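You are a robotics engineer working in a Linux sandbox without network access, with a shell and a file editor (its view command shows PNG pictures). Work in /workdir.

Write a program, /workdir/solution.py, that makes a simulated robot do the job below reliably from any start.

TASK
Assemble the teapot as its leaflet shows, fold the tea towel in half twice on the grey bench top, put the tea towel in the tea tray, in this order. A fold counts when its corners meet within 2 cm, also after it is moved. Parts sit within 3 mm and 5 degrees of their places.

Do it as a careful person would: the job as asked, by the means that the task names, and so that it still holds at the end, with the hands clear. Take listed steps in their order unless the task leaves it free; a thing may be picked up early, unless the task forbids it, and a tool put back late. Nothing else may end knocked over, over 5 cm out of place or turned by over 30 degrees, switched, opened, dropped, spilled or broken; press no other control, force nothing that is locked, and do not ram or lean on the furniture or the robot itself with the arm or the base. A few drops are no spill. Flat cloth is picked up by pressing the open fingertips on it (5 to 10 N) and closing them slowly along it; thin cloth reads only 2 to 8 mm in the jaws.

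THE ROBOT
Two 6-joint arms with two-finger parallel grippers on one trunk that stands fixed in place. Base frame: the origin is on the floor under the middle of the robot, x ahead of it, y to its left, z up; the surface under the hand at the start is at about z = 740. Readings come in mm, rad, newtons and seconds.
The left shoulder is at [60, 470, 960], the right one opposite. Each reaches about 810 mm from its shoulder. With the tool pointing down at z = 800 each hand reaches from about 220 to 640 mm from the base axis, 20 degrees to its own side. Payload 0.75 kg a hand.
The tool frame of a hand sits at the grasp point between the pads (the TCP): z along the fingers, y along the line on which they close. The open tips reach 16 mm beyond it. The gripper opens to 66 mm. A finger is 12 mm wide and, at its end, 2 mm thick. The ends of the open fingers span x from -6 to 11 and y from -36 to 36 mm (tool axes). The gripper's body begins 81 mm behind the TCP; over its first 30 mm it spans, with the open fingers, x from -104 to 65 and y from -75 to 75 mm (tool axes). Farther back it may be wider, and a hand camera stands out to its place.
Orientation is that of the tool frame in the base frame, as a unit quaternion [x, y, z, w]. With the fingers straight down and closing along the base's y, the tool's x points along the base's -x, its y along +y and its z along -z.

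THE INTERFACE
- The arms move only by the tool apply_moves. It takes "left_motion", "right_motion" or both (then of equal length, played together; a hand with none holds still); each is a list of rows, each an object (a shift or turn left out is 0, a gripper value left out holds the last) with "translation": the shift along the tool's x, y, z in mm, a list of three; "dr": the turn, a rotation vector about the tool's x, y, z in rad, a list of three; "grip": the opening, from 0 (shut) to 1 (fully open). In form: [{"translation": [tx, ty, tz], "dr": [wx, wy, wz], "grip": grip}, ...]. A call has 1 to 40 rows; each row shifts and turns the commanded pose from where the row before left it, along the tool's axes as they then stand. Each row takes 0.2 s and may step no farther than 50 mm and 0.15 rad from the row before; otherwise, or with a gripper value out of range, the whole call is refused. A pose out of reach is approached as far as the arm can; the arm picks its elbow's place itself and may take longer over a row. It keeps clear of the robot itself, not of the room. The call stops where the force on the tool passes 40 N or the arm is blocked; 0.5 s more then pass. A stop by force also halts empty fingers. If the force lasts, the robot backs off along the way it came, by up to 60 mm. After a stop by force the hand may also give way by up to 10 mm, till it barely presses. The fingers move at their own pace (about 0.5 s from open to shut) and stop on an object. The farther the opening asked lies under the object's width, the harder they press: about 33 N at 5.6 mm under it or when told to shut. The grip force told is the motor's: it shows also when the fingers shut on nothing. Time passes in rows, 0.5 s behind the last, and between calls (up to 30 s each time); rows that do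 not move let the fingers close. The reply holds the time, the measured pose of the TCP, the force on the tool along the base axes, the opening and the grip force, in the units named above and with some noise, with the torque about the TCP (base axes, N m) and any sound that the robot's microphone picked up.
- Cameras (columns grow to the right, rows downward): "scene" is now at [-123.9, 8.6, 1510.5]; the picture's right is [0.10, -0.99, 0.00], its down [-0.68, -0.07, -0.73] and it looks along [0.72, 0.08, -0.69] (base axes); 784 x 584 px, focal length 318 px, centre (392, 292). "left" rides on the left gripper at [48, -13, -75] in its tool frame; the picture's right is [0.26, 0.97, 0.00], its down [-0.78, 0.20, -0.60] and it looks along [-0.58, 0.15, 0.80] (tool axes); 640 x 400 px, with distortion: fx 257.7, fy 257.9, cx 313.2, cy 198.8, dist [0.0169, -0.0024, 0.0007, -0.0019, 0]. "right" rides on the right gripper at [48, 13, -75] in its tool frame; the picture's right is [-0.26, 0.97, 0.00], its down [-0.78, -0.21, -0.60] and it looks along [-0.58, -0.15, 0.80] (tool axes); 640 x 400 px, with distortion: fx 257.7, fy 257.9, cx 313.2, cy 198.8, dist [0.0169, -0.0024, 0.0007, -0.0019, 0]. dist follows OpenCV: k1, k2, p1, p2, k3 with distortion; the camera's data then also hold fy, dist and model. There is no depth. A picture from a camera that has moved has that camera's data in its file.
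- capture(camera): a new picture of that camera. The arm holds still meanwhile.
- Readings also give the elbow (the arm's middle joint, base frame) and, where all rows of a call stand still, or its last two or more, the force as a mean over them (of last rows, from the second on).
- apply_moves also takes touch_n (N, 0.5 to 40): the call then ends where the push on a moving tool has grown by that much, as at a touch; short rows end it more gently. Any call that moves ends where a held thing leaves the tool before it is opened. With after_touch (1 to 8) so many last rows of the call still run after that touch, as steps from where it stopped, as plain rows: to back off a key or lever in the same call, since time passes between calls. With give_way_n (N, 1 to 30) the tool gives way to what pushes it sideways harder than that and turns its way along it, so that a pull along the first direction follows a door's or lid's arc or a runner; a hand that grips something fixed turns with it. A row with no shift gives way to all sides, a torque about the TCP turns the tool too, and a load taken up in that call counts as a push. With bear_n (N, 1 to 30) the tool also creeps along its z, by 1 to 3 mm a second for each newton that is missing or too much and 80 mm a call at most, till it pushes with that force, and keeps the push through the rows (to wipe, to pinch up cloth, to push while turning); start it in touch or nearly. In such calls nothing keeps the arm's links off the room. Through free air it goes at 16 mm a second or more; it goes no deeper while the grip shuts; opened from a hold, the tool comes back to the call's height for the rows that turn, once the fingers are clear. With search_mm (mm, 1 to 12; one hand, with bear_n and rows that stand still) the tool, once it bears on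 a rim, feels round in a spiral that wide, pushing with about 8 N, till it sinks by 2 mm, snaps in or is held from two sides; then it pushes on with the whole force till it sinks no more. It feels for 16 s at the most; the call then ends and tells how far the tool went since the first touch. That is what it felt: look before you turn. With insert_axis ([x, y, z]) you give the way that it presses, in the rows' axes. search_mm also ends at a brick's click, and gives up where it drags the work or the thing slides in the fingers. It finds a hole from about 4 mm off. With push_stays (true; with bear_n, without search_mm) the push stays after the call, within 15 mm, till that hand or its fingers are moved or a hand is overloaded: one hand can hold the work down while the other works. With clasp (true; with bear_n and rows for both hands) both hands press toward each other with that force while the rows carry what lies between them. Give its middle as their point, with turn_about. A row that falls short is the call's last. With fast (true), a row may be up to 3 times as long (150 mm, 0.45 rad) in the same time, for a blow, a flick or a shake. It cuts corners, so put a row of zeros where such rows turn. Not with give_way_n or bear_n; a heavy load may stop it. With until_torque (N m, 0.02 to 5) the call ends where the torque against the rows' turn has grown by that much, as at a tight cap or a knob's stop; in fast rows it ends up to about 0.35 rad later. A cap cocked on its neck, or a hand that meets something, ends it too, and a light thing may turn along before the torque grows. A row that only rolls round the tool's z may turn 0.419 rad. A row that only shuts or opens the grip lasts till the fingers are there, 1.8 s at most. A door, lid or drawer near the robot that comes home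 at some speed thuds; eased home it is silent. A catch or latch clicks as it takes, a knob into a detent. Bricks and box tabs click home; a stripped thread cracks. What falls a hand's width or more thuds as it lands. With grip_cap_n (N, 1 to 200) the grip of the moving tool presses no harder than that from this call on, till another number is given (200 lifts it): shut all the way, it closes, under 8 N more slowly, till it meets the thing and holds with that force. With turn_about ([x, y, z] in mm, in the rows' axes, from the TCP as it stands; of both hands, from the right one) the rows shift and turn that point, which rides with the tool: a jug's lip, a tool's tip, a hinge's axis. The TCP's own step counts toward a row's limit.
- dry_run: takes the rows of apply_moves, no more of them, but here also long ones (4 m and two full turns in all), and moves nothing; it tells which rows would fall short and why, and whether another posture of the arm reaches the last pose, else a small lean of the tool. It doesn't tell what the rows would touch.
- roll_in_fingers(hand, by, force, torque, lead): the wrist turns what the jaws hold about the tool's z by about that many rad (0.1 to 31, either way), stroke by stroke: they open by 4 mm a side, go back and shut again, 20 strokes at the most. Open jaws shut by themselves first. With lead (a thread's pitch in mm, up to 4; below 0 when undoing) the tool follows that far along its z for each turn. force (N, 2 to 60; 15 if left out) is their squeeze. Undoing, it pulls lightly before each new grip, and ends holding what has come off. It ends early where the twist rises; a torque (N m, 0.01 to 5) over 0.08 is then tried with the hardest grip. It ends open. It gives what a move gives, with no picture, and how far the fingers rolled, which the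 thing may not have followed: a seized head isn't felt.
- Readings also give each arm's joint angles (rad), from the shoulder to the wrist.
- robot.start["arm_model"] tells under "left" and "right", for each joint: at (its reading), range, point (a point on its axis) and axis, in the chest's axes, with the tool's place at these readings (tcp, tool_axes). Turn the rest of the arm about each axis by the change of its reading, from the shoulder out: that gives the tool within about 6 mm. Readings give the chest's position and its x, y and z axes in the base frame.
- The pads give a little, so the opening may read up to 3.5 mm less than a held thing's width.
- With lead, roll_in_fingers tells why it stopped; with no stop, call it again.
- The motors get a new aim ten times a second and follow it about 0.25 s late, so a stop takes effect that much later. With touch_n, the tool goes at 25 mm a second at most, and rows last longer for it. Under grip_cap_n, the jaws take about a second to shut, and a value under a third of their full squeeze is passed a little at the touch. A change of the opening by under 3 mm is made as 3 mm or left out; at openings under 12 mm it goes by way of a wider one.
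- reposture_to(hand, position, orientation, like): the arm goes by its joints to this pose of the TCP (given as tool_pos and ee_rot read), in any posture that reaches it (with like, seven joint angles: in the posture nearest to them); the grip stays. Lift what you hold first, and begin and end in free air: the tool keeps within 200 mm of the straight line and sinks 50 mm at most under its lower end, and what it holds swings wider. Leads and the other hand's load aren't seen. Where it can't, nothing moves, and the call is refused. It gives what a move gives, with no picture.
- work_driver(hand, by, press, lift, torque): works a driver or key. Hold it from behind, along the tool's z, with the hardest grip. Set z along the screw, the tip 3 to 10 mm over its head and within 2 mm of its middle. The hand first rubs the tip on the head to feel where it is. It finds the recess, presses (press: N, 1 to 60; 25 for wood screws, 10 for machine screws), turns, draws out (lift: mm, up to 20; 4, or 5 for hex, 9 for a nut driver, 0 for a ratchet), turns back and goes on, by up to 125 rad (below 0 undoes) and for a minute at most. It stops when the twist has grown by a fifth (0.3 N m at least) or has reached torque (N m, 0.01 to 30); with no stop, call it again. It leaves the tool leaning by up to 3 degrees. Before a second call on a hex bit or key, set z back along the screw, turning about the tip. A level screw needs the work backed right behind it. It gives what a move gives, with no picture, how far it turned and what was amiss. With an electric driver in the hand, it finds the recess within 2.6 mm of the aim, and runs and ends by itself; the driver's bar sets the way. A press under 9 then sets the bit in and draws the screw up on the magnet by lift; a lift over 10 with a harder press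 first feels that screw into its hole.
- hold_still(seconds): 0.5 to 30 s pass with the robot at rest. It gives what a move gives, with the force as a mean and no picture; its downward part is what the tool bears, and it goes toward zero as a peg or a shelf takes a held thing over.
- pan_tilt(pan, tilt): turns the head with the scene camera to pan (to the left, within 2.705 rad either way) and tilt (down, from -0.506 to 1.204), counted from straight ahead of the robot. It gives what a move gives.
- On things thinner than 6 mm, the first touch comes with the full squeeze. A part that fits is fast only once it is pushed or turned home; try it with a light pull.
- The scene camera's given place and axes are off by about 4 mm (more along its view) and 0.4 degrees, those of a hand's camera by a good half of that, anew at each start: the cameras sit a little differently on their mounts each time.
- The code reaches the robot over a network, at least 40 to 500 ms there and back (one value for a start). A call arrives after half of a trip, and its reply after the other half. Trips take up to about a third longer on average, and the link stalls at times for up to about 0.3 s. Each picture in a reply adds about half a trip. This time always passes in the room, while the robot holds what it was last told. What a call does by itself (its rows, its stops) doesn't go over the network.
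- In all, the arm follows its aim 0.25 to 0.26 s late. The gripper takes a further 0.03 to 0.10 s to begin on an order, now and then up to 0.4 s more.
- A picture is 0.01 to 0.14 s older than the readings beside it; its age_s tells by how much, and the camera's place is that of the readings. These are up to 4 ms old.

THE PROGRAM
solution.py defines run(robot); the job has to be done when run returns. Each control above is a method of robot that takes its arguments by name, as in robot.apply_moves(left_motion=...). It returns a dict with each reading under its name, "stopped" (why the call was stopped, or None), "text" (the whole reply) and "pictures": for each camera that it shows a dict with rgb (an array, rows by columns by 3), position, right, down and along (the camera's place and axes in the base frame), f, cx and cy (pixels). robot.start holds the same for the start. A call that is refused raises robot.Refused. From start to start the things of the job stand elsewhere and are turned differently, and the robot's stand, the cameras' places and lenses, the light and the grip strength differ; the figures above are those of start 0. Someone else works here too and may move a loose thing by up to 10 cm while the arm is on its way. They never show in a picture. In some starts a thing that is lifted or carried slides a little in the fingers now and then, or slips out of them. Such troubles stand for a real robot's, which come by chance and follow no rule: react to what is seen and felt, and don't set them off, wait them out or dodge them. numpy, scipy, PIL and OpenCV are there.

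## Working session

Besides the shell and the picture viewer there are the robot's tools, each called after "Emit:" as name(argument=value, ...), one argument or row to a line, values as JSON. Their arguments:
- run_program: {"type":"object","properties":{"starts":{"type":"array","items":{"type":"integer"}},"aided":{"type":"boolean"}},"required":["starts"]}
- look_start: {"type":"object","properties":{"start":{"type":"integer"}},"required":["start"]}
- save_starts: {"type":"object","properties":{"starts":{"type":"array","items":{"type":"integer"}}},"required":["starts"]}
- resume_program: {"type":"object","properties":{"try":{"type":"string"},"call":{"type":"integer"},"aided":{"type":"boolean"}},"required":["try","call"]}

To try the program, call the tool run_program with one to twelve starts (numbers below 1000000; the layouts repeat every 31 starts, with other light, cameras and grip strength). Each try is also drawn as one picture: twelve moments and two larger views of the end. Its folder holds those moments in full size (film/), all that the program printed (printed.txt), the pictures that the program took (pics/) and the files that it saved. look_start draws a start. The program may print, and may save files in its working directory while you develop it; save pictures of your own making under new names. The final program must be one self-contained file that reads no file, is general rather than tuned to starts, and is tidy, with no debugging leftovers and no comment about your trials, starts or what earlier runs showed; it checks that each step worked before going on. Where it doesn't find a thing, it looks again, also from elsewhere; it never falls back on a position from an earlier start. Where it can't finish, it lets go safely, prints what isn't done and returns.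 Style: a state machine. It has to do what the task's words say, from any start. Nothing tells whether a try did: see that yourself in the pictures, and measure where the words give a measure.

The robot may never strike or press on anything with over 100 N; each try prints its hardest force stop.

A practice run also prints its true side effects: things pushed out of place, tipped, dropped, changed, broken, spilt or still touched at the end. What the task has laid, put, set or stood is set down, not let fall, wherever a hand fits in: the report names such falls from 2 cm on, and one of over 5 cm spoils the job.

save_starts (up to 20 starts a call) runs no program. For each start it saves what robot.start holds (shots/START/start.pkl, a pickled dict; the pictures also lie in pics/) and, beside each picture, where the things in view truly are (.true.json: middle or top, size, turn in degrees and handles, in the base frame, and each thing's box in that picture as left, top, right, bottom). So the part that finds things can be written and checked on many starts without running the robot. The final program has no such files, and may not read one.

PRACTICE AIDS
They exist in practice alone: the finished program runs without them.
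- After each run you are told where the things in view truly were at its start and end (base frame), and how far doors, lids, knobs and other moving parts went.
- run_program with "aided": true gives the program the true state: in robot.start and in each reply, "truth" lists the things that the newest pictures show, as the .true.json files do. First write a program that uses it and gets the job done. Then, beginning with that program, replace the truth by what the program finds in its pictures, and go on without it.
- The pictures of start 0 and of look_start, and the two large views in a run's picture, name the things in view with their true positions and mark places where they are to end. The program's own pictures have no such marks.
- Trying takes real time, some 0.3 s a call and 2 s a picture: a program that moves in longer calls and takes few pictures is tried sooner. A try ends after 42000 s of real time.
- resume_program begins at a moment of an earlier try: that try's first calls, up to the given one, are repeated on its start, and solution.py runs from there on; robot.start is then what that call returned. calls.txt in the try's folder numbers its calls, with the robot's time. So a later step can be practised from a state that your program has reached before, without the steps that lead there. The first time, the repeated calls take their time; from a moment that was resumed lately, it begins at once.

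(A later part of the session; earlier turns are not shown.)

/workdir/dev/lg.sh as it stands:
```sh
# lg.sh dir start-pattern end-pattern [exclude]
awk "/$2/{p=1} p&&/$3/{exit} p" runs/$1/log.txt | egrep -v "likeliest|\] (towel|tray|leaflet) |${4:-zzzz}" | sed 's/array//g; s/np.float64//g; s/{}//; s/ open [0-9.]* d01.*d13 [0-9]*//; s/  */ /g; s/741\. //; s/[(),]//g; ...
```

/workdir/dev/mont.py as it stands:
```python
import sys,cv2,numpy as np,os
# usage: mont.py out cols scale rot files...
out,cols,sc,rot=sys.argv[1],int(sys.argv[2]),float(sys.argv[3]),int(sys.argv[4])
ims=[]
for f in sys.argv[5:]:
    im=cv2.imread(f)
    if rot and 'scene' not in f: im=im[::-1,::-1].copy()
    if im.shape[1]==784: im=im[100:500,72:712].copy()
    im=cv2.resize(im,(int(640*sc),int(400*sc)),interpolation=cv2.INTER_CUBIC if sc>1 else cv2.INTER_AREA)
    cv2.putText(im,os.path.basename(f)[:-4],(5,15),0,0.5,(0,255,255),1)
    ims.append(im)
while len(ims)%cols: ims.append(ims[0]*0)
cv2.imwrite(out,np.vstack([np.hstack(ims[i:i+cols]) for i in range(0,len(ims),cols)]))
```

```bash
cd /workdir; W=210 sh dev/lg.sh 052_start42 "STATE" "STATE put" "pressed|STATE|fold place|under|SEE|close 99|shut|home"; python dev/mont.py /tmp/m.png 6 0.5 0 $(ls runs/052_start42/s*.png | egrep -v "left_(sc|top)|scene_top" | head -18)
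```

```text
0 slide ['left' 10 'right' 10] 13 [561 10.2 ] -20.00 21.60
9 slid [[-3.  3.7 5.8] [1.  1.7 0.7] [-1.4 -0.7 6.8] [-2.8 2.9 1. ]]
13 see TRUE [[621 -86 743] [616 -77 741] [311 176 741] [310 168 745]] top 755 sides [397 139 401 138] []
13 slide ['left' 6 'right' 6] 6 [560 1.2 ] -25.00 22.14
23 slid [[-3.4 5.1 2.6] [ 2.3 -1.2 0.9] [ 3.6 2.3 -0.4] [ 3.7 -0.  1.7]]
24 close 70.86 obst 105 ['right' 10 [ 33.7 49.5 27.  -0.  103 0. ]]
27 see TRUE [[711 -147 743] [704 -140 741] [354 28 741] [355 21 745]] top 755 sides [393 139 393 138] []
31 corner -1 1 0.91 [406 153 ] moved [2.2 2.3] 0.00 true-seen []
42 corner -1 -1 0.66 [335 41.5 ] moved [-13.2 9.5] 0.00 true-seen [[1.8 -0.8 0.0] [6.2 -3.1 2.0]]
43 tent TRUE [[704 -137 743] [698 -130 741] [337 40 741] [340 36 743]] top 824 sides [386 131 407 138] [[399 113 806] 2.5 [353 59.  794] 43.8]
50 scooped TRUE [[700 -137 743] [694 -130 741] [346 47 769] [353 40 773]] top 793 sides [375 109 399 137] [[417 133 774] 2.5 [378 65.5 761] 2.5]
50 close 14.71 obst 37.47 []
54 top TRUE [[448 -9 743] [444 -1 741] [210 88 948] [221 85 942]] top 973 sides [352 132 320 138] [[256 191 959] 2.5 [220 121 931] 2.5]
56 corner 1 -1 0.93 [448 -9.4 ] moved [18.2 3.6] 0.00 true-seen [[-0.5 0.2 2.0] [-7.5 5.8 0.0]]
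57 near TRUE [[448 -9 743] [444 -1 741] [323 35 880] [337 32 874]] top 896 sides [191 142 220 139] [[365 138 881] 2.5 [336 67.6 863] 2.5]
59 corner 1 -1 0.93 [448 -9.4 ] moved [0. 0.] 0.00 true-seen [[-0.5 0.3 2.0] [-7.2 6.1 0.0]]
60 near TRUE [[448 -9 743] [444 -1 741] [374 15 839] [383 11 832]] top 863 sides [191 141 206 139] [[417 122 848] 2.5 [387 46.7 822] 2.5]
62 corner 1 -1 0.91 [448 -8.5 ] moved [0.4 0.9] 0.00 true-seen [[0.5 -0.4 2.0] [-7.2 5.1 0.0]]
63 near TRUE [[449 -9 743] [444 -1 741] [410 0 793] [419 -2 784]] top 821 sides [183 141 206 138] [[448 112 807 ] 2.5 [418 35.3 780] 2.5]
66 down TRUE [[467 8 753] [463 15 741] [433 -2 754] [438 -1 750]] top 774 sides [176 142 178 152] [[471 104 760] 2.5 [435  35.8 749] 2.7]
67 close 53.10 obst 13.91 ['right' 8 [ 37.8 81.2 24.9 44.3 68.4 -52.6]]
69 free TRUE [[494 -7 743] [487 -2 741] [467 -16 761] [469 -16 759]] top 767 sides [178 140 207 138] [[490  133 788] 13.8 [461 17.4 749] 13.8]
73 see TRUE [[491 -11 742] [485 -5 741] [467 -21 743] [469 -22 741]] top 764 sides [179 141 191 156] []
```

View /tmp/m.png

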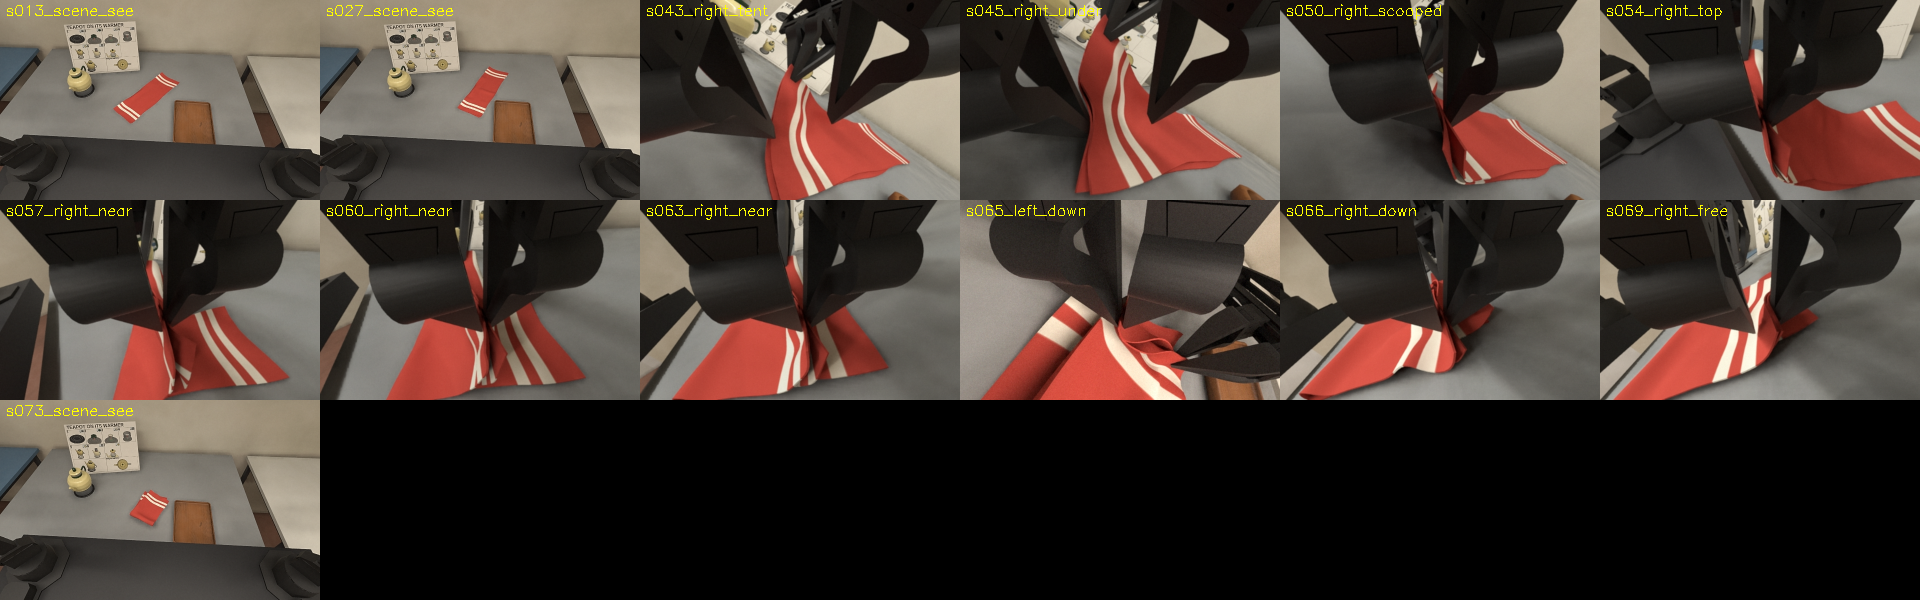

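```bash
cd /workdir && ls && ls src dev && wc -l src/*.py && cat src/85_folding.py
```

```text
build.py
dev
log.txt
pics
runs
shots
solution.py
src
start0
tab.py
dev:
asm.py
ba.pkl
ba.py
benches.pkl
benches.py
c1.py
c2.py
c3.py
c4.py
c5.py
c6.py
c7.py
c8.py
c9.py
cal_t.py
cal_u.py
cam.py
cl.py
cloth1.py
clr_t.py
col.py
crop.py
d1.py
dbg.py
errfit.py
f1.py
fing1.py
fing2.py
fit_t.py
guard.py
h1.py
hand_t.py
hold_s.py
hold_t.py
kin.py
kin2.py
kin3.py
kin4.py
last.sh
lay.py
lf.py
lg.sh
lib0.py
lib1.py
log.txt
m1.py
m2.py
m3.py
m4.py
m5.py
m6.py
m7.py
m8.py
m9.py
mark.py
mark_t.py
mk.sh
mont.py
ov.py
plan_t.py
plot.py
prof.py
rep.py
scan_t.py
seat_t.py
sheet.py
sol.py
stiff.py
survey0.py
t1.py
t2.py
tw.py
vw.py

src:
00_head.py
10_arm.py
20_view.py
30_parts.py
40_calib.py
50_bench.py
60_grasp.py
70_worker.py
75_assembly.py
80_cloth.py
82_handwork.py
85_folding.py
90_job.py
   62 src/00_head.py
  231 src/10_arm.py
  130 src/20_view.py
  203 src/30_parts.py
   65 src/40_calib.py
  167 src/50_bench.py
   39 src/60_grasp.py
  112 src/70_worker.py
  242 src/75_assembly.py
   84 src/80_cloth.py
  171 src/82_handwork.py
  246 src/85_folding.py
  122 src/90_job.py
 1874 total
# ---------------------------------------------------------------- folding the towel

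class FirstFold(Handwork):
    """Both hands pinch the middles of the short edges, lift the towel so that it hangs doubled, and lay it down."""

    GAP, LIFT = 48, 168

    def free_place(self, cloth):
        """Where the open towel should lie: where it is, unless it touches the tray or the teapot."""
        footprints = self.bench.footprints()[len(SIGHT_LINE):]
        if cloth.clearance(footprints) > 3:
            return cloth
        return max((cloth.shifted(by) for by in product(range(-20, 41, 10), range(-50, 51, 5))),
                   key=lambda place: min(place.clearance(footprints), 22) - length(place.middle - cloth.middle) / 10)

    def grasp(self, arm, cloth):
        """The hand's pose at its end of the towel, leaning or farther in where things stand close."""
        obstacles = self.bench.obstacles()
        poses = (pressing(cloth.point(-arm.sign * (FLAT[0] / 2 - inside), 0),
                          tool_axes(cloth.angle + np.pi * (arm.sign < 0), lean * DEG))
                 for inside in (15, 22, 30) for lean in ((-15, -25, -5, 5, 15) if arm.sign > 0 else (0, -10, 10, -20, 20)))
        gap, pose = first_ample(poses, lambda pose: leeway(arm, [pose, raised(pose, 70), raised(pose, self.LIFT)],
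                                                           self.GAP, obstacles), 14)
        if gap < 4:
            raise StepFailed(f"the {arm.side} hand has no room at the tea towel's edge")
        return pose

    def laying(self, cloth, grasps, strip):
        """Each hand's poses for laying down the strip: in the air, trailing its edges, at the crease and beyond it."""
        turn, back = rot_z(strip.angle - cloth.angle), np.clip(strip.middle[0] - 250, 100, 130)
        way = (-back, self.LIFT), (8 - back, 145), (-55, 108), (54, 8), (108, 6)
        return {arm: [(strip.point(0, ahead, height) + turn @ (point - cloth.middle), turn @ axes) for ahead, height in way]
                for arm, (point, axes) in grasps.items()}

    def place(self, cloth, grasps):
        obstacles, footprints = self.bench.obstacles(), self.bench.footprints()
        strips = [Cloth(at_height((x, cloth.middle[1] + y), BENCH + CLOTH), angle * DEG, STRIP)
                  for x in range(330, 431, 20) for y in range(-120, 121, 10) for angle in range(-90, -54, 7)]
        strips.sort(key=lambda strip: abs(strip.middle[1]) / 50 + abs(strip.middle[0] - 390) / 20 - strip.angle * 20
                    - min(strip.clearance(footprints), 35))
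        gap, strip = first_ample(strips[:200], lambda strip: min(
            leeway(arm, poses, 26, obstacles) for arm, poses in self.laying(cloth, grasps, strip).items()), 16)
        dbg("strip place", gap, strip.middle, strip.angle / DEG, strip.clearance(footprints))  #DBG
        if gap < 4:
            raise StepFailed("there is no room to lay down the tea towel")
        return strip

    def run(self, cloth):
        worker, arms = self.worker, self.worker.arms
        worker.grip(arms, self.GAP, grip_cap_n=200)
        middles = []
        for arm in arms:
            view = self.look_at(arm, raised(self.grasp(arm, cloth), 120), [cloth.corner(-arm.sign, side) for side in (1, -1)])
            middles.append(np.mean([find_corner(view, cloth, -arm.sign, side).corner(-arm.sign, side)
                                    for side in (1, -1)], axis=0))
        cloth = Cloth(np.mean(middles, axis=0), bearing(middles[1] - middles[0]), FLAT)
        grasps = {arm: self.grasp(arm, cloth) for arm in arms}
        strip = self.place(cloth, grasps)
        above, *landing, beyond = in_step(self.laying(cloth, grasps, strip))
        worker.together({arm: raised(grasps[arm], 60) for arm in arms}, step=20)
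        self.pinch(grasps)
        dbg_snap(worker, "left right", "pinched")  #DBG
        worker.together({arm: raised(grasps[arm], self.LIFT) for arm in arms}, step=12)
        dbg_snap(worker, "left right", "hanging")  #DBG
        self.check_hold(arms)
        worker.together(above, step=15)
        worker.together(*landing, step=12)
        dbg_snap(worker, "left right", "laid")  #DBG
        worker.stroke({arm: 10 * strip.across for arm in arms}, [10, 18, 26])
        worker.together(beyond, {arm: raised(beyond[arm], 50) for arm in arms}, step=8)
        return strip


class SecondFold(Handwork):
    """The left hand lifts the near end of the crease, the right one takes both layers under it by their faces,
    and together they draw the strip closer and lay this end on the far one."""

    GAP, BITE, OVERHANG, SPAN = 44, 25, 34, 78

    def lifting(self, strip):
        """The left hand's poses: across the crease, with the end lifted like a tent, and let down again."""
        spot = strip.corner(-1, 1) + 17 * strip.along - 4 * strip.across + UP
        choices = ([pressing(spot, tool_axes(strip.angle, max(lean + 15, 10) * DEG)),
                    tips_at(spot - 38 * strip.across + 70 * UP, tool_axes(strip.angle, lean * DEG, slant * DEG)),
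                    tips_at(spot - 10 * strip.across + 33 * UP, tool_axes(strip.angle, lean * DEG, (slant - 10) * DEG))]
                   for lean, slant in ((-15, 30), (-10, 31), (-5, 33), (0, 36), (5, 40)))
        return easiest(self.worker.left, choices)

    def scooping(self, strip):
        """The right hand's poses as its lower finger comes up to the lifted end and slides under it."""
        def poses(lean):
            axes = tool_axes(strip.angle + np.pi / 2, lean * DEG, 40 * DEG)
            spot = strip.corner(-1, -1) - self.GAP / 2 * axes[:, 1]
            return [tips_at(spot + rot_z(strip.angle) @ point, axes)
                    for point in ((-26, 35, 45), (-22, 35, 13), (-12, 35, 4.5), (20, 32, 3.5))]

        return easiest(self.worker.right, map(poses, (20, 25, 30)))

    def holding(self, packet, behind, height, slant):
        """Both hands' poses with the held corners so far behind and above those that they are to meet."""
        left, right = self.worker.arms
        spot = packet.corner(1, -1) - (self.BITE + behind) * packet.along + self.OVERHANG * packet.across + height * UP
        lefts = ([tips_at(spot + self.SPAN * packet.across + 8 * UP, tool_axes(packet.angle, lean * DEG, 40 * DEG))]
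                 for lean in range(-5, 31, 5))
        rights = ([tips_at(spot, tool_axes(packet.angle + np.pi / 2, lean * DEG, slant * DEG))] for lean in (22, 27, 32))
        return {left: easiest(left, lefts)[0], right: easiest(right, rights)[0]}

    def places(self):
        """Where the strip should lie to be taken, and where the folded packet will lie."""
        left, right = self.worker.arms
        obstacles, footprints = self.bench.obstacles(), self.bench.footprints()
        pairs = []
        for angle, x, y, near in product(range(-55, 11, 5), (370, 390, 410), range(-100, 121, 10), (350, 330)):
            packet = Cloth(at_height((x, y), BENCH + CLOTH), angle * DEG, PACKET)
            strip = packet._replace(size=STRIP)
            strip = strip.shifted(strip.along * (near - strip.corner(-1, -1)[0]) / strip.along[0])
            free = min(strip.clearance(footprints), packet.clearance(footprints), 30)
            pairs.append((abs(angle + 33) / 5 + abs(y) / 20 + abs(x - 400) / 20 - near / 5 - free, strip, packet))
        pairs.sort(key=lambda pair: pair[0])

        def measure(pair):
            _, strip, packet = pair
            ends = [self.holding(packet, 220, 210, -15), self.holding(packet, -25, 12, -30)]
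            lefts = self.lifting(strip.shifted((0, -12))) + [end[left] for end in ends]
            rights = self.scooping(strip.shifted((0, 15))) + [end[right] for end in ends]
            return min(leeway(left, lefts, self.GAP, obstacles), leeway(right, rights, self.GAP, obstacles))

        gap, (_, strip, packet) = first_ample(pairs[:1500], measure, 15)
        dbg("fold place", gap, strip.middle, packet.middle, strip.angle / DEG, (strip.middle - packet.middle) @ strip.across, strip.clearance(footprints), packet.clearance(footprints))  #DBG
        if gap < 4:
            raise StepFailed("there is no room for the second fold")
        return strip, packet

    def take(self, strip):
        worker, (left, right) = self.worker, self.worker.arms
        if min(arm.inverse(pose)[2] for arm, poses in ((left, self.lifting(strip)), (right, self.scooping(strip)))
               for pose in poses) < 20 * DEG:
            raise StepFailed("the end of the tea towel is out of reach")
        worker.grip(worker.arms, self.GAP, grip_cap_n=200)
        view = self.look_at(left, raised(self.lifting(strip)[0], 70), [strip.corner(-1, 1)])
        strip = find_corner(view, strip, -1, 1, height=7)
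        grasp, tent, lowered = self.lifting(strip)
        worker.move(left, raised(grasp, 35), step=15)
        self.pinch({left: grasp})
        worker.move(left, raised(grasp, 8), tent, step=8)
        for deeper in (0, 5, 10):
            self.check_hold([left])
            worker.travel(right, self.scooping(strip)[0])
            strip = find_corner(worker.hand_view(right), strip, -1, -1, least=0.45)
            dbg_snap(worker, "right", "tent")  #DBG
            way = self.scooping(strip.shifted(deeper * (strip.across + strip.along / 2)))
            worker.move(right, *way[1:], step=5)
            dbg_snap(worker, "right", "under")  #DBG
            worker.move(left, lowered, step=8)
            self.shut([right], 8, drift=0.5)
            dbg_snap(worker, "left right", "scooped")  #DBG
            if right.opening > TWO_LAYERS:
                return
            worker.stroke({right: -self.GAP / 2 * right.pose[1][:, 1]}, [15, 30, self.GAP])
            worker.move(right, way[1], way[0], step=8)
            worker.move(left, tent, step=8)
        raise StepFailed("the right hand does not get both layers")

    def follow_far_end(self, packet, origin):
        """The packet in line from the origin to its far corner, if the right hand's camera shows that."""
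        try:
            corner = find_corner(self.worker.hand_view(self.worker.right), packet, 1, -1, 45).corner(1, -1)
        except StepFailed:
            return packet
        packet = packet._replace(angle=bearing(corner - origin))
        return packet.shifted(corner - packet.corner(1, -1))

    def lay(self, packet):
        worker, (left, right) = self.worker, self.worker.arms
        worker.together({arm: raised(arm.pose, 25) for arm in worker.arms}, self.holding(packet, 220, 210, -15), step=13)
        dbg_snap(worker, "scene left right", "top")  #DBG
        self.check_hold(worker.arms)
        origin = packet.corner(1, -1) - 245 * packet.along
        for way in (((160, 180, -15), (95, 135, -5)), ((55, 100, -10),), ((20, 55, -20),)):
            worker.together(*(self.holding(packet, *point) for point in way), step=10)
            packet = self.follow_far_end(packet, origin)
            dbg_snap(worker, "right", "near")  #DBG
        worker.together(self.holding(packet, 0, 12, -28), step=7)
        dbg_snap(worker, "left right", "down")  #DBG
        worker.stroke({left: 7 * left.pose[1][:, 1] + 6 * UP, right: 6 * right.pose[1][:, 1]}, [7, 14])
        worker.together({left: (left.pose[0] - 40 * left.pose[1][:, 2], left.pose[1]),
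                         right: (right.pose[0] + 36 * packet.along + 14 * UP, right.pose[1])}, step=5)
        dbg_snap(worker, "right", "free")  #DBG
        worker.together({arm: (arm.pose[0] + [0, 50 * arm.sign, 40], arm.pose[1]) for arm in worker.arms})
        return packet


class Tow(Handwork):
    """The right hand pinches the packet's closed corner, where all its layers join, and draws it over the tray's rim."""

    GAP, INSIDE = 44, 22
    DIAGONAL = np.arctan2(PACKET[1], -PACKET[0])

    @property
    def berth(self):
        """The packet as it lies in the tray, with the closed corner at the far right."""
        tray = self.bench.tray
        return Cloth(at_height(tray.mean(0), TRAY_FLOOR + CLOTH), bearing(tray[0] - tray[1]), PACKET)

    def is_home(self, packet):
        dbg("home", [inset(self.bench.tray, packet.corner(*corner)) for corner in SQUARE[:, :2]])  #DBG
        return inset(self.bench.tray, packet.middle) > 30  #DBG
        return min(inset(self.bench.tray, packet.corner(*corner)) for corner in SQUARE[:, :2]) > 5

    def holding(self, point, heading):
        """The hand's pose with its jaws at a point and closing along the heading."""
        arm, obstacles = self.worker.right, self.bench.obstacles()
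        poses = (pressing(point, tool_axes(heading + np.pi / 2, lean * DEG)) for lean in (0, 10, -10, 20, 30))
        return first_ample(poses, lambda pose: leeway(arm, [raised(pose, 45)], self.GAP, obstacles), 20)

    def place(self):
        """Where the packet should lie beside the tray, with the closed corner pointing at it."""
        berth, footprints = self.berth, self.bench.footprints()
        packet = Cloth(at_height(berth.middle, BENCH + CLOTH), berth.angle + 80 * DEG - self.DIAGONAL, PACKET)
        places = (packet.shifted(berth.point(along, -aside) - packet.corner(-1, 1))
                  for aside in (140, 160, 190) for along in range(50, -80, -10))
        return first_ample(places, lambda place: place.clearance(footprints), 15)[1]

    def run(self, packet):
        worker, arm, berth = self.worker, self.worker.right, self.berth
        heading = packet.angle + self.DIAGONAL
        worker.grip([arm], self.GAP, grip_cap_n=200)
        gap, above = self.holding(packet.corner(-1, 1) + 70 * UP, heading)
        if gap < 4:
            raise StepFailed("the right hand cannot take the folded tea towel")
        packet = find_corner(self.look_at(arm, above, [packet.corner(-1, 1)]), packet, -1, 1, height=8)
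        spot = packet.corner(-1, 1) - self.INSIDE * direction(heading) + UP
        grasp = self.holding(spot, heading)[1]
        worker.move(arm, raised(grasp, 40), step=15)
        self.pinch({arm: grasp})
        near = np.clip(berth.middle[0] - 320, 0, 80)
        way = [(near, -30, 30, 80), (near, 45, 30, 95), (near / 2 - 25, 78, 28, 125), (-50, 74, 22, 140), (-73, 64, 8, 150)]
        poses = [self.holding(berth.point(*point), berth.angle + turn * DEG)[1] for *point, turn in way]
        worker.move(arm, raised(grasp, 34), *poses[:2], step=10)
        dbg_snap(worker, "scene right", "towing")  #DBG
        self.check_hold([arm])
        worker.move(arm, *poses[2:], step=10)
        dbg_snap(worker, "right", "towed")  #DBG
        worker.stroke({arm: -10 * arm.pose[1][:, 1]}, [10, 18, 26])
        worker.shift(arm, 60 * UP, step=8)
        return berth
```

```bash
cd /workdir && cat src/90_job.py src/82_handwork.py
```

```text
# ---------------------------------------------------------------- the job

class Job:
    """The state machine. Each state does one step, checks it and returns the next state."""

    TRIES = 6

    def __init__(self, robot):
        self.worker = worker = Worker(robot)
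        self.assembly = Assembly(worker)
        self.first_fold, self.second_fold, self.tow = FirstFold(worker), SecondFold(worker), Tow(worker)
        self.towel = self.goal = None
        self.to_do = ["assemble the teapot", "fold the tea towel", "fold it again", "put it in the tea tray"]
        self.failures = self.slides = 0
        self.on_failure = self.survey

    def run(self):
        state = self.survey
        while state:
            dbg("STATE", state.__name__); dbg_job(self, state)  #DBG
            try:
                state = state()
            except (StepFailed, self.worker.robot.Refused) as failure:
                print(f"{state.__name__}: {failure}")
                dbg("FAILED", failure)  #DBG
                self.failures += 1
                state = None if state == self.give_up else self.on_failure if self.failures < self.TRIES else self.give_up
        print("Not done: " + "; ".join(self.to_do) if self.to_do else "All done.")

    def reached(self, steps_left):
        """Note that the job has got this far."""
        if steps_left < len(self.to_do):
            del self.to_do[:len(self.to_do) - steps_left]
            self.failures = self.slides = 0

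    def survey(self):
        self.worker.survey(self.failures % 3)
        self.failures, self.on_failure = 0, self.look_for_parts
        return self.pick_part

    def look_for_parts(self):
        if self.assembly.holding():
            self.assembly.put_back()
        self.assembly.hold = None
        self.assembly.look_around(self.failures - 1)
        return self.pick_part

    def pick_part(self):
        self.assembly.plan()
        self.assembly.pick()
        return self.seat_part if self.assembly.goal is None else self.hand_over

    def hand_over(self):
        self.assembly.set_down()
        return self.pick_part

    def seat_part(self):
        self.assembly.carry()
        self.assembly.insert()
        return self.check_part

    def check_part(self):
        if not self.assembly.check_seat():
            self.failures += 1
            return self.pick_part if self.failures < self.TRIES else self.give_up
        self.failures = 0
        if len(self.assembly.built) < len(PARTS):
            return self.pick_part
        self.reached(3)
        self.on_failure = self.let_go_of_towel
        return self.look_at_towel

    def look_at_towel(self):
        """See what shape the towel is in and where it lies, and choose the step that follows from that."""
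        self.towel = towel = self.tow.look_at_towel(self.towel.angle if self.towel else -np.pi / 2)
        if towel.size == FLAT:
            self.goal, near, step = self.first_fold.free_place(towel), 8, self.fold_once
        elif towel.size == STRIP:
            self.reached(2)
            self.goal, near, step = self.second_fold.places()[0], 18, self.fold_again
        elif self.tow.is_home(towel):
            return self.reached(0)
        else:
            self.reached(1)
            self.goal, near, step = self.tow.place(), 25, self.put_in_tray
        return step if towel.is_near(self.goal, near, near / 2 * DEG) or self.slides >= 4 else self.slide_towel

    def slide_towel(self):
        self.slides += 1
        self.towel = self.tow.slide(self.towel, self.goal)
        return self.look_at_towel

    def fold_once(self):
        self.towel = self.first_fold.run(self.towel)
        return self.look_at_towel

    def fold_again(self):
        self.second_fold.take(self.towel)
        self.towel = self.second_fold.lay(self.second_fold.places()[1])
        return self.look_at_towel

    def put_in_tray(self):
        self.towel = self.tow.run(self.towel)
        return self.look_at_towel

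    def let_go_of_towel(self):
        self.slides = 0
        self.tow.let_go()
        self.worker.turn_head(self.failures - 1)
        return self.look_at_towel

    def give_up(self):
        if self.assembly.holding():
            self.assembly.put_back()
        if self.towel:
            self.tow.let_go()
        self.worker.park(*self.worker.arms)


def run(robot):
    return dbg_run(robot)  #DBG
    Job(robot).run()
# ---------------------------------------------------------------- handling the towel

TWO_LAYERS = 2.0    # Jaws shut on two layers of the towel read more than this.


def holds_cloth(arm):
    return 0.8 < arm.opening < 10


def pressing(point, axes):
    """The pose with the fingertips' lower corners at a point."""
    return tips_at(point + 6 * abs(axes[2, 0]) * UP, axes)


def leeway(arm, poses, opening, obstacles):
    """The least room round the hand in these poses; below zero if one is out of reach."""
    if not all(map(arm.reaches, poses)):
        return -100.0
    return min(room(arm, pose, opening, obstacles) for pose in poses)


def first_ample(options, measure, ample):
    """The first option that measures this much, or else the best of them."""
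    best = -np.inf, None
    for option in options:
        value = measure(option)
        if value > best[0]:
            best = value, option
        if value >= ample:
            break
    return best


def easiest(arm, choices):
    """The first of these sets of poses that leaves the elbow well bent, or else the one that bends it most."""
    return first_ample(choices, lambda poses: min(arm.inverse(pose)[2] for pose in poses), 38 * DEG)[1]


def glide(cloth, goal, footprints):
    """The places that the cloth passes on its way to the goal, bowed so as to keep clear of things."""
    shift, turn = goal.middle - cloth.middle, wrap(goal.angle - cloth.angle)
    shares = np.linspace(0, 1, int(max(length(shift) / 25, abs(turn) / 0.15)) + 2)

    def way(bow):
        return [Cloth(cloth.middle + shift * t + bow * 4 * t * (1 - t), cloth.angle + turn * t, cloth.size)
                for t in shares]

    return way(max(np.mgrid[-100:101:20, -100:101:20, 0:1].reshape(3, -1).T, key=lambda bow: sum(
        min(place.clearance(footprints), 20) for place in way(bow)) - length(bow) / 10))


class Handwork:
    """Pressing, sliding and pinching cloth."""

    SPREAD = 56

    def __init__(self, worker):
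        self.worker, self.bench = worker, worker.bench

    def look_at(self, arm, pose, points):
        """A picture from near this pose, taken where the fingers do not hide the points."""
        view, obstacles = self.worker.hand_view(arm), self.bench.obstacles()
        points = np.concatenate([point + SQUARE * [size, size, 0] for point in points for size in (10, 30)])
        ahead = unit(at_height(-pose[1][:, 0], 0))

        def shown(pose):
            share = view.shows(view.tool[0] + (points - pose[0]) @ pose[1] @ view.tool[1].T).mean()
            return share + min(leeway(arm, [pose], arm.opening, obstacles) / 15 - 1, 0)

        poses = ((pose[0] + far * ahead + high * UP, pose[1]) for high in (0, 40) for far in (0, 25, 50, 75, -25))
        self.worker.travel(arm, first_ample(poses, shown, 1)[1])
        return self.worker.hand_view(arm)

    def look_at_towel(self, angle):
        """The towel as the scene camera shows it, with the hands out of the way."""
        self.worker.park(*self.worker.arms)
        view = self.worker.scene_view()
        self.bench.read_flat_things(view)
        dbg_snap(self.worker, "scene", "see")  #DBG
        return recognise(towel_outline(view), angle)

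    def press(self, poses):
        self.worker.together({arm: raised(pose, 15) for arm, pose in poses.items()}, step=12)
        self.worker.together({arm: raised(pose, 1.5) for arm, pose in poses.items()}, step=3)
        self.worker.press(list(poses), 7)
        dbg("pressed", [(a.pose[0] - p[0], a.force) for a, p in poses.items()])  #DBG

    def shut(self, arms, steps, drift=0.0):
        """Close the jaws slowly on the cloth. drift: how much of their travel the hand follows sideways."""
        gap = max(arm.opening for arm in arms)
        try:
            self.worker.stroke({arm: drift * gap * arm.pose[1][:, 1] for arm in arms}, np.linspace(gap, 0, steps + 1)[1:])
        except StepFailed:
            pass    # Cloth that buckles between the closing jaws stops the call as a lost thing would.
        self.worker.grip(arms, 0, grip_cap_n=200)
        dbg("shut", [a.opening for a in arms], dbg_true("towel"))  #DBG

    @staticmethod
    def check_hold(arms):
        if not all(map(holds_cloth, arms)):
            raise StepFailed("the tea towel is not in the fingers")

    def pinch(self, poses):
        self.press(poses)
        self.shut(list(poses), int(max(arm.opening for arm in poses) / 3.2))
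        self.check_hold(poses)

    def let_go(self):
        """Lower any cloth that the hands hold, open them and lift them clear."""
        worker = self.worker
        holders = list(filter(holds_cloth, worker.arms))
        if holders:
            worker.together({arm: raised(arm.pose, min(BENCH + 25 - tips_of(arm.pose)[2], 0)) for arm in holders}, step=12)
        worker.grip(worker.arms, 15, 30, 44)
        worker.together({arm: (arm.pose[0] + [0, 20 * arm.sign, 60], arm.pose[1]) for arm in worker.arms}, step=12)

    def strokes_of(self, arm, places, spots):
        """The ways in which a hand can press on a spot of the cloth and go along with it, longest first."""
        obstacles, halfway = self.bench.obstacles(), places[len(places) // 2]

        def poses(spot, turn):
            lean = 0
            for place in places:
                heading = bearing(halfway.point(*spot) - arm.shoulder) + turn * DEG + place.angle - halfway.angle
                for lean in range(lean, 46, 5):
                    pose = pressing(place.point(*spot), tool_axes(heading, lean * DEG))
                    if arm.reaches(raised(pose, 50)) and leeway(arm, [pose], self.SPREAD, obstacles) > 15:
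                        yield pose
                        break
                else:
                    return

        turns = sorted(range(-105, 106, 15), key=abs)
        return sorted((list(poses(spot, turn)) for spot in spots for turn in turns), key=len, reverse=True)

    def strokes(self, cloth, goal):
        """Each hand's poses for sliding the cloth. The strip would kink under one hand, the open towel is pulled."""
        left, right = self.worker.arms
        places = glide(cloth, goal, self.bench.footprints())

        def apart(pair):
            return room(left, pair[0], self.SPREAD, hand_points(pair[1], self.SPREAD)) > 15

        if cloth.size == STRIP:
            pairs = product(self.strokes_of(left, places, [(-150, 0), (-120, 0)])[:20],
                            self.strokes_of(right, places, [(110, 0), (110, -32), (85, -32), (60, -32)])[:12])
            both = first_ample((list(takewhile(apart, zip(*pair))) for pair in pairs), len, len(places))[1]
            strokes = dict(zip((left, right), zip(*both)))
        else:
            lead = np.sign((goal.middle - cloth.middle) @ cloth.along)
            spots = [(spot * lead, 0) for spot in ((130, 90, 50) if cloth.size == FLAT else (0, 30, -30))]
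            options = [(arm, self.strokes_of(arm, places, spots)[0]) for arm in (right, left)]
            strokes = dict([max(options, key=lambda option: len(option[1]))])
        dbg("slide", [(a.side, len(p)) for a, p in strokes.items()], len(places), goal.middle, goal.angle / DEG, min([p.clearance(self.bench.footprints()) for p in places[1:]]))  #DBG
        if not strokes or min(map(len, strokes.values())) < 2:
            raise StepFailed("no hand can slide the tea towel")
        return strokes, places[min(map(len, strokes.values())) - 1]

    def slide(self, cloth, goal):
        """Push the cloth toward the goal under the fingertips, as far as one stroke goes; returns where that is."""
        worker = self.worker
        strokes, reached = self.strokes(cloth, goal)
        worker.grip(list(strokes), self.SPREAD)
        for arm, poses in strokes.items():
            worker.travel(arm, raised(poses[0], 45))
        self.press({arm: poses[0] for arm, poses in strokes.items()})
        worker.together(*in_step({arm: [raised(pose, arm.pose[0][2] - poses[0][0][2]) for pose in poses[1:]]
                                  for arm, poses in strokes.items()}), step=10)
        dbg("slid", [(a.force, a.pose[0] - p[-1][0]) for a, p in strokes.items()])  #DBG
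        worker.together({arm: raised(arm.pose, 50) for arm in strokes}, step=12)
        return reached
```

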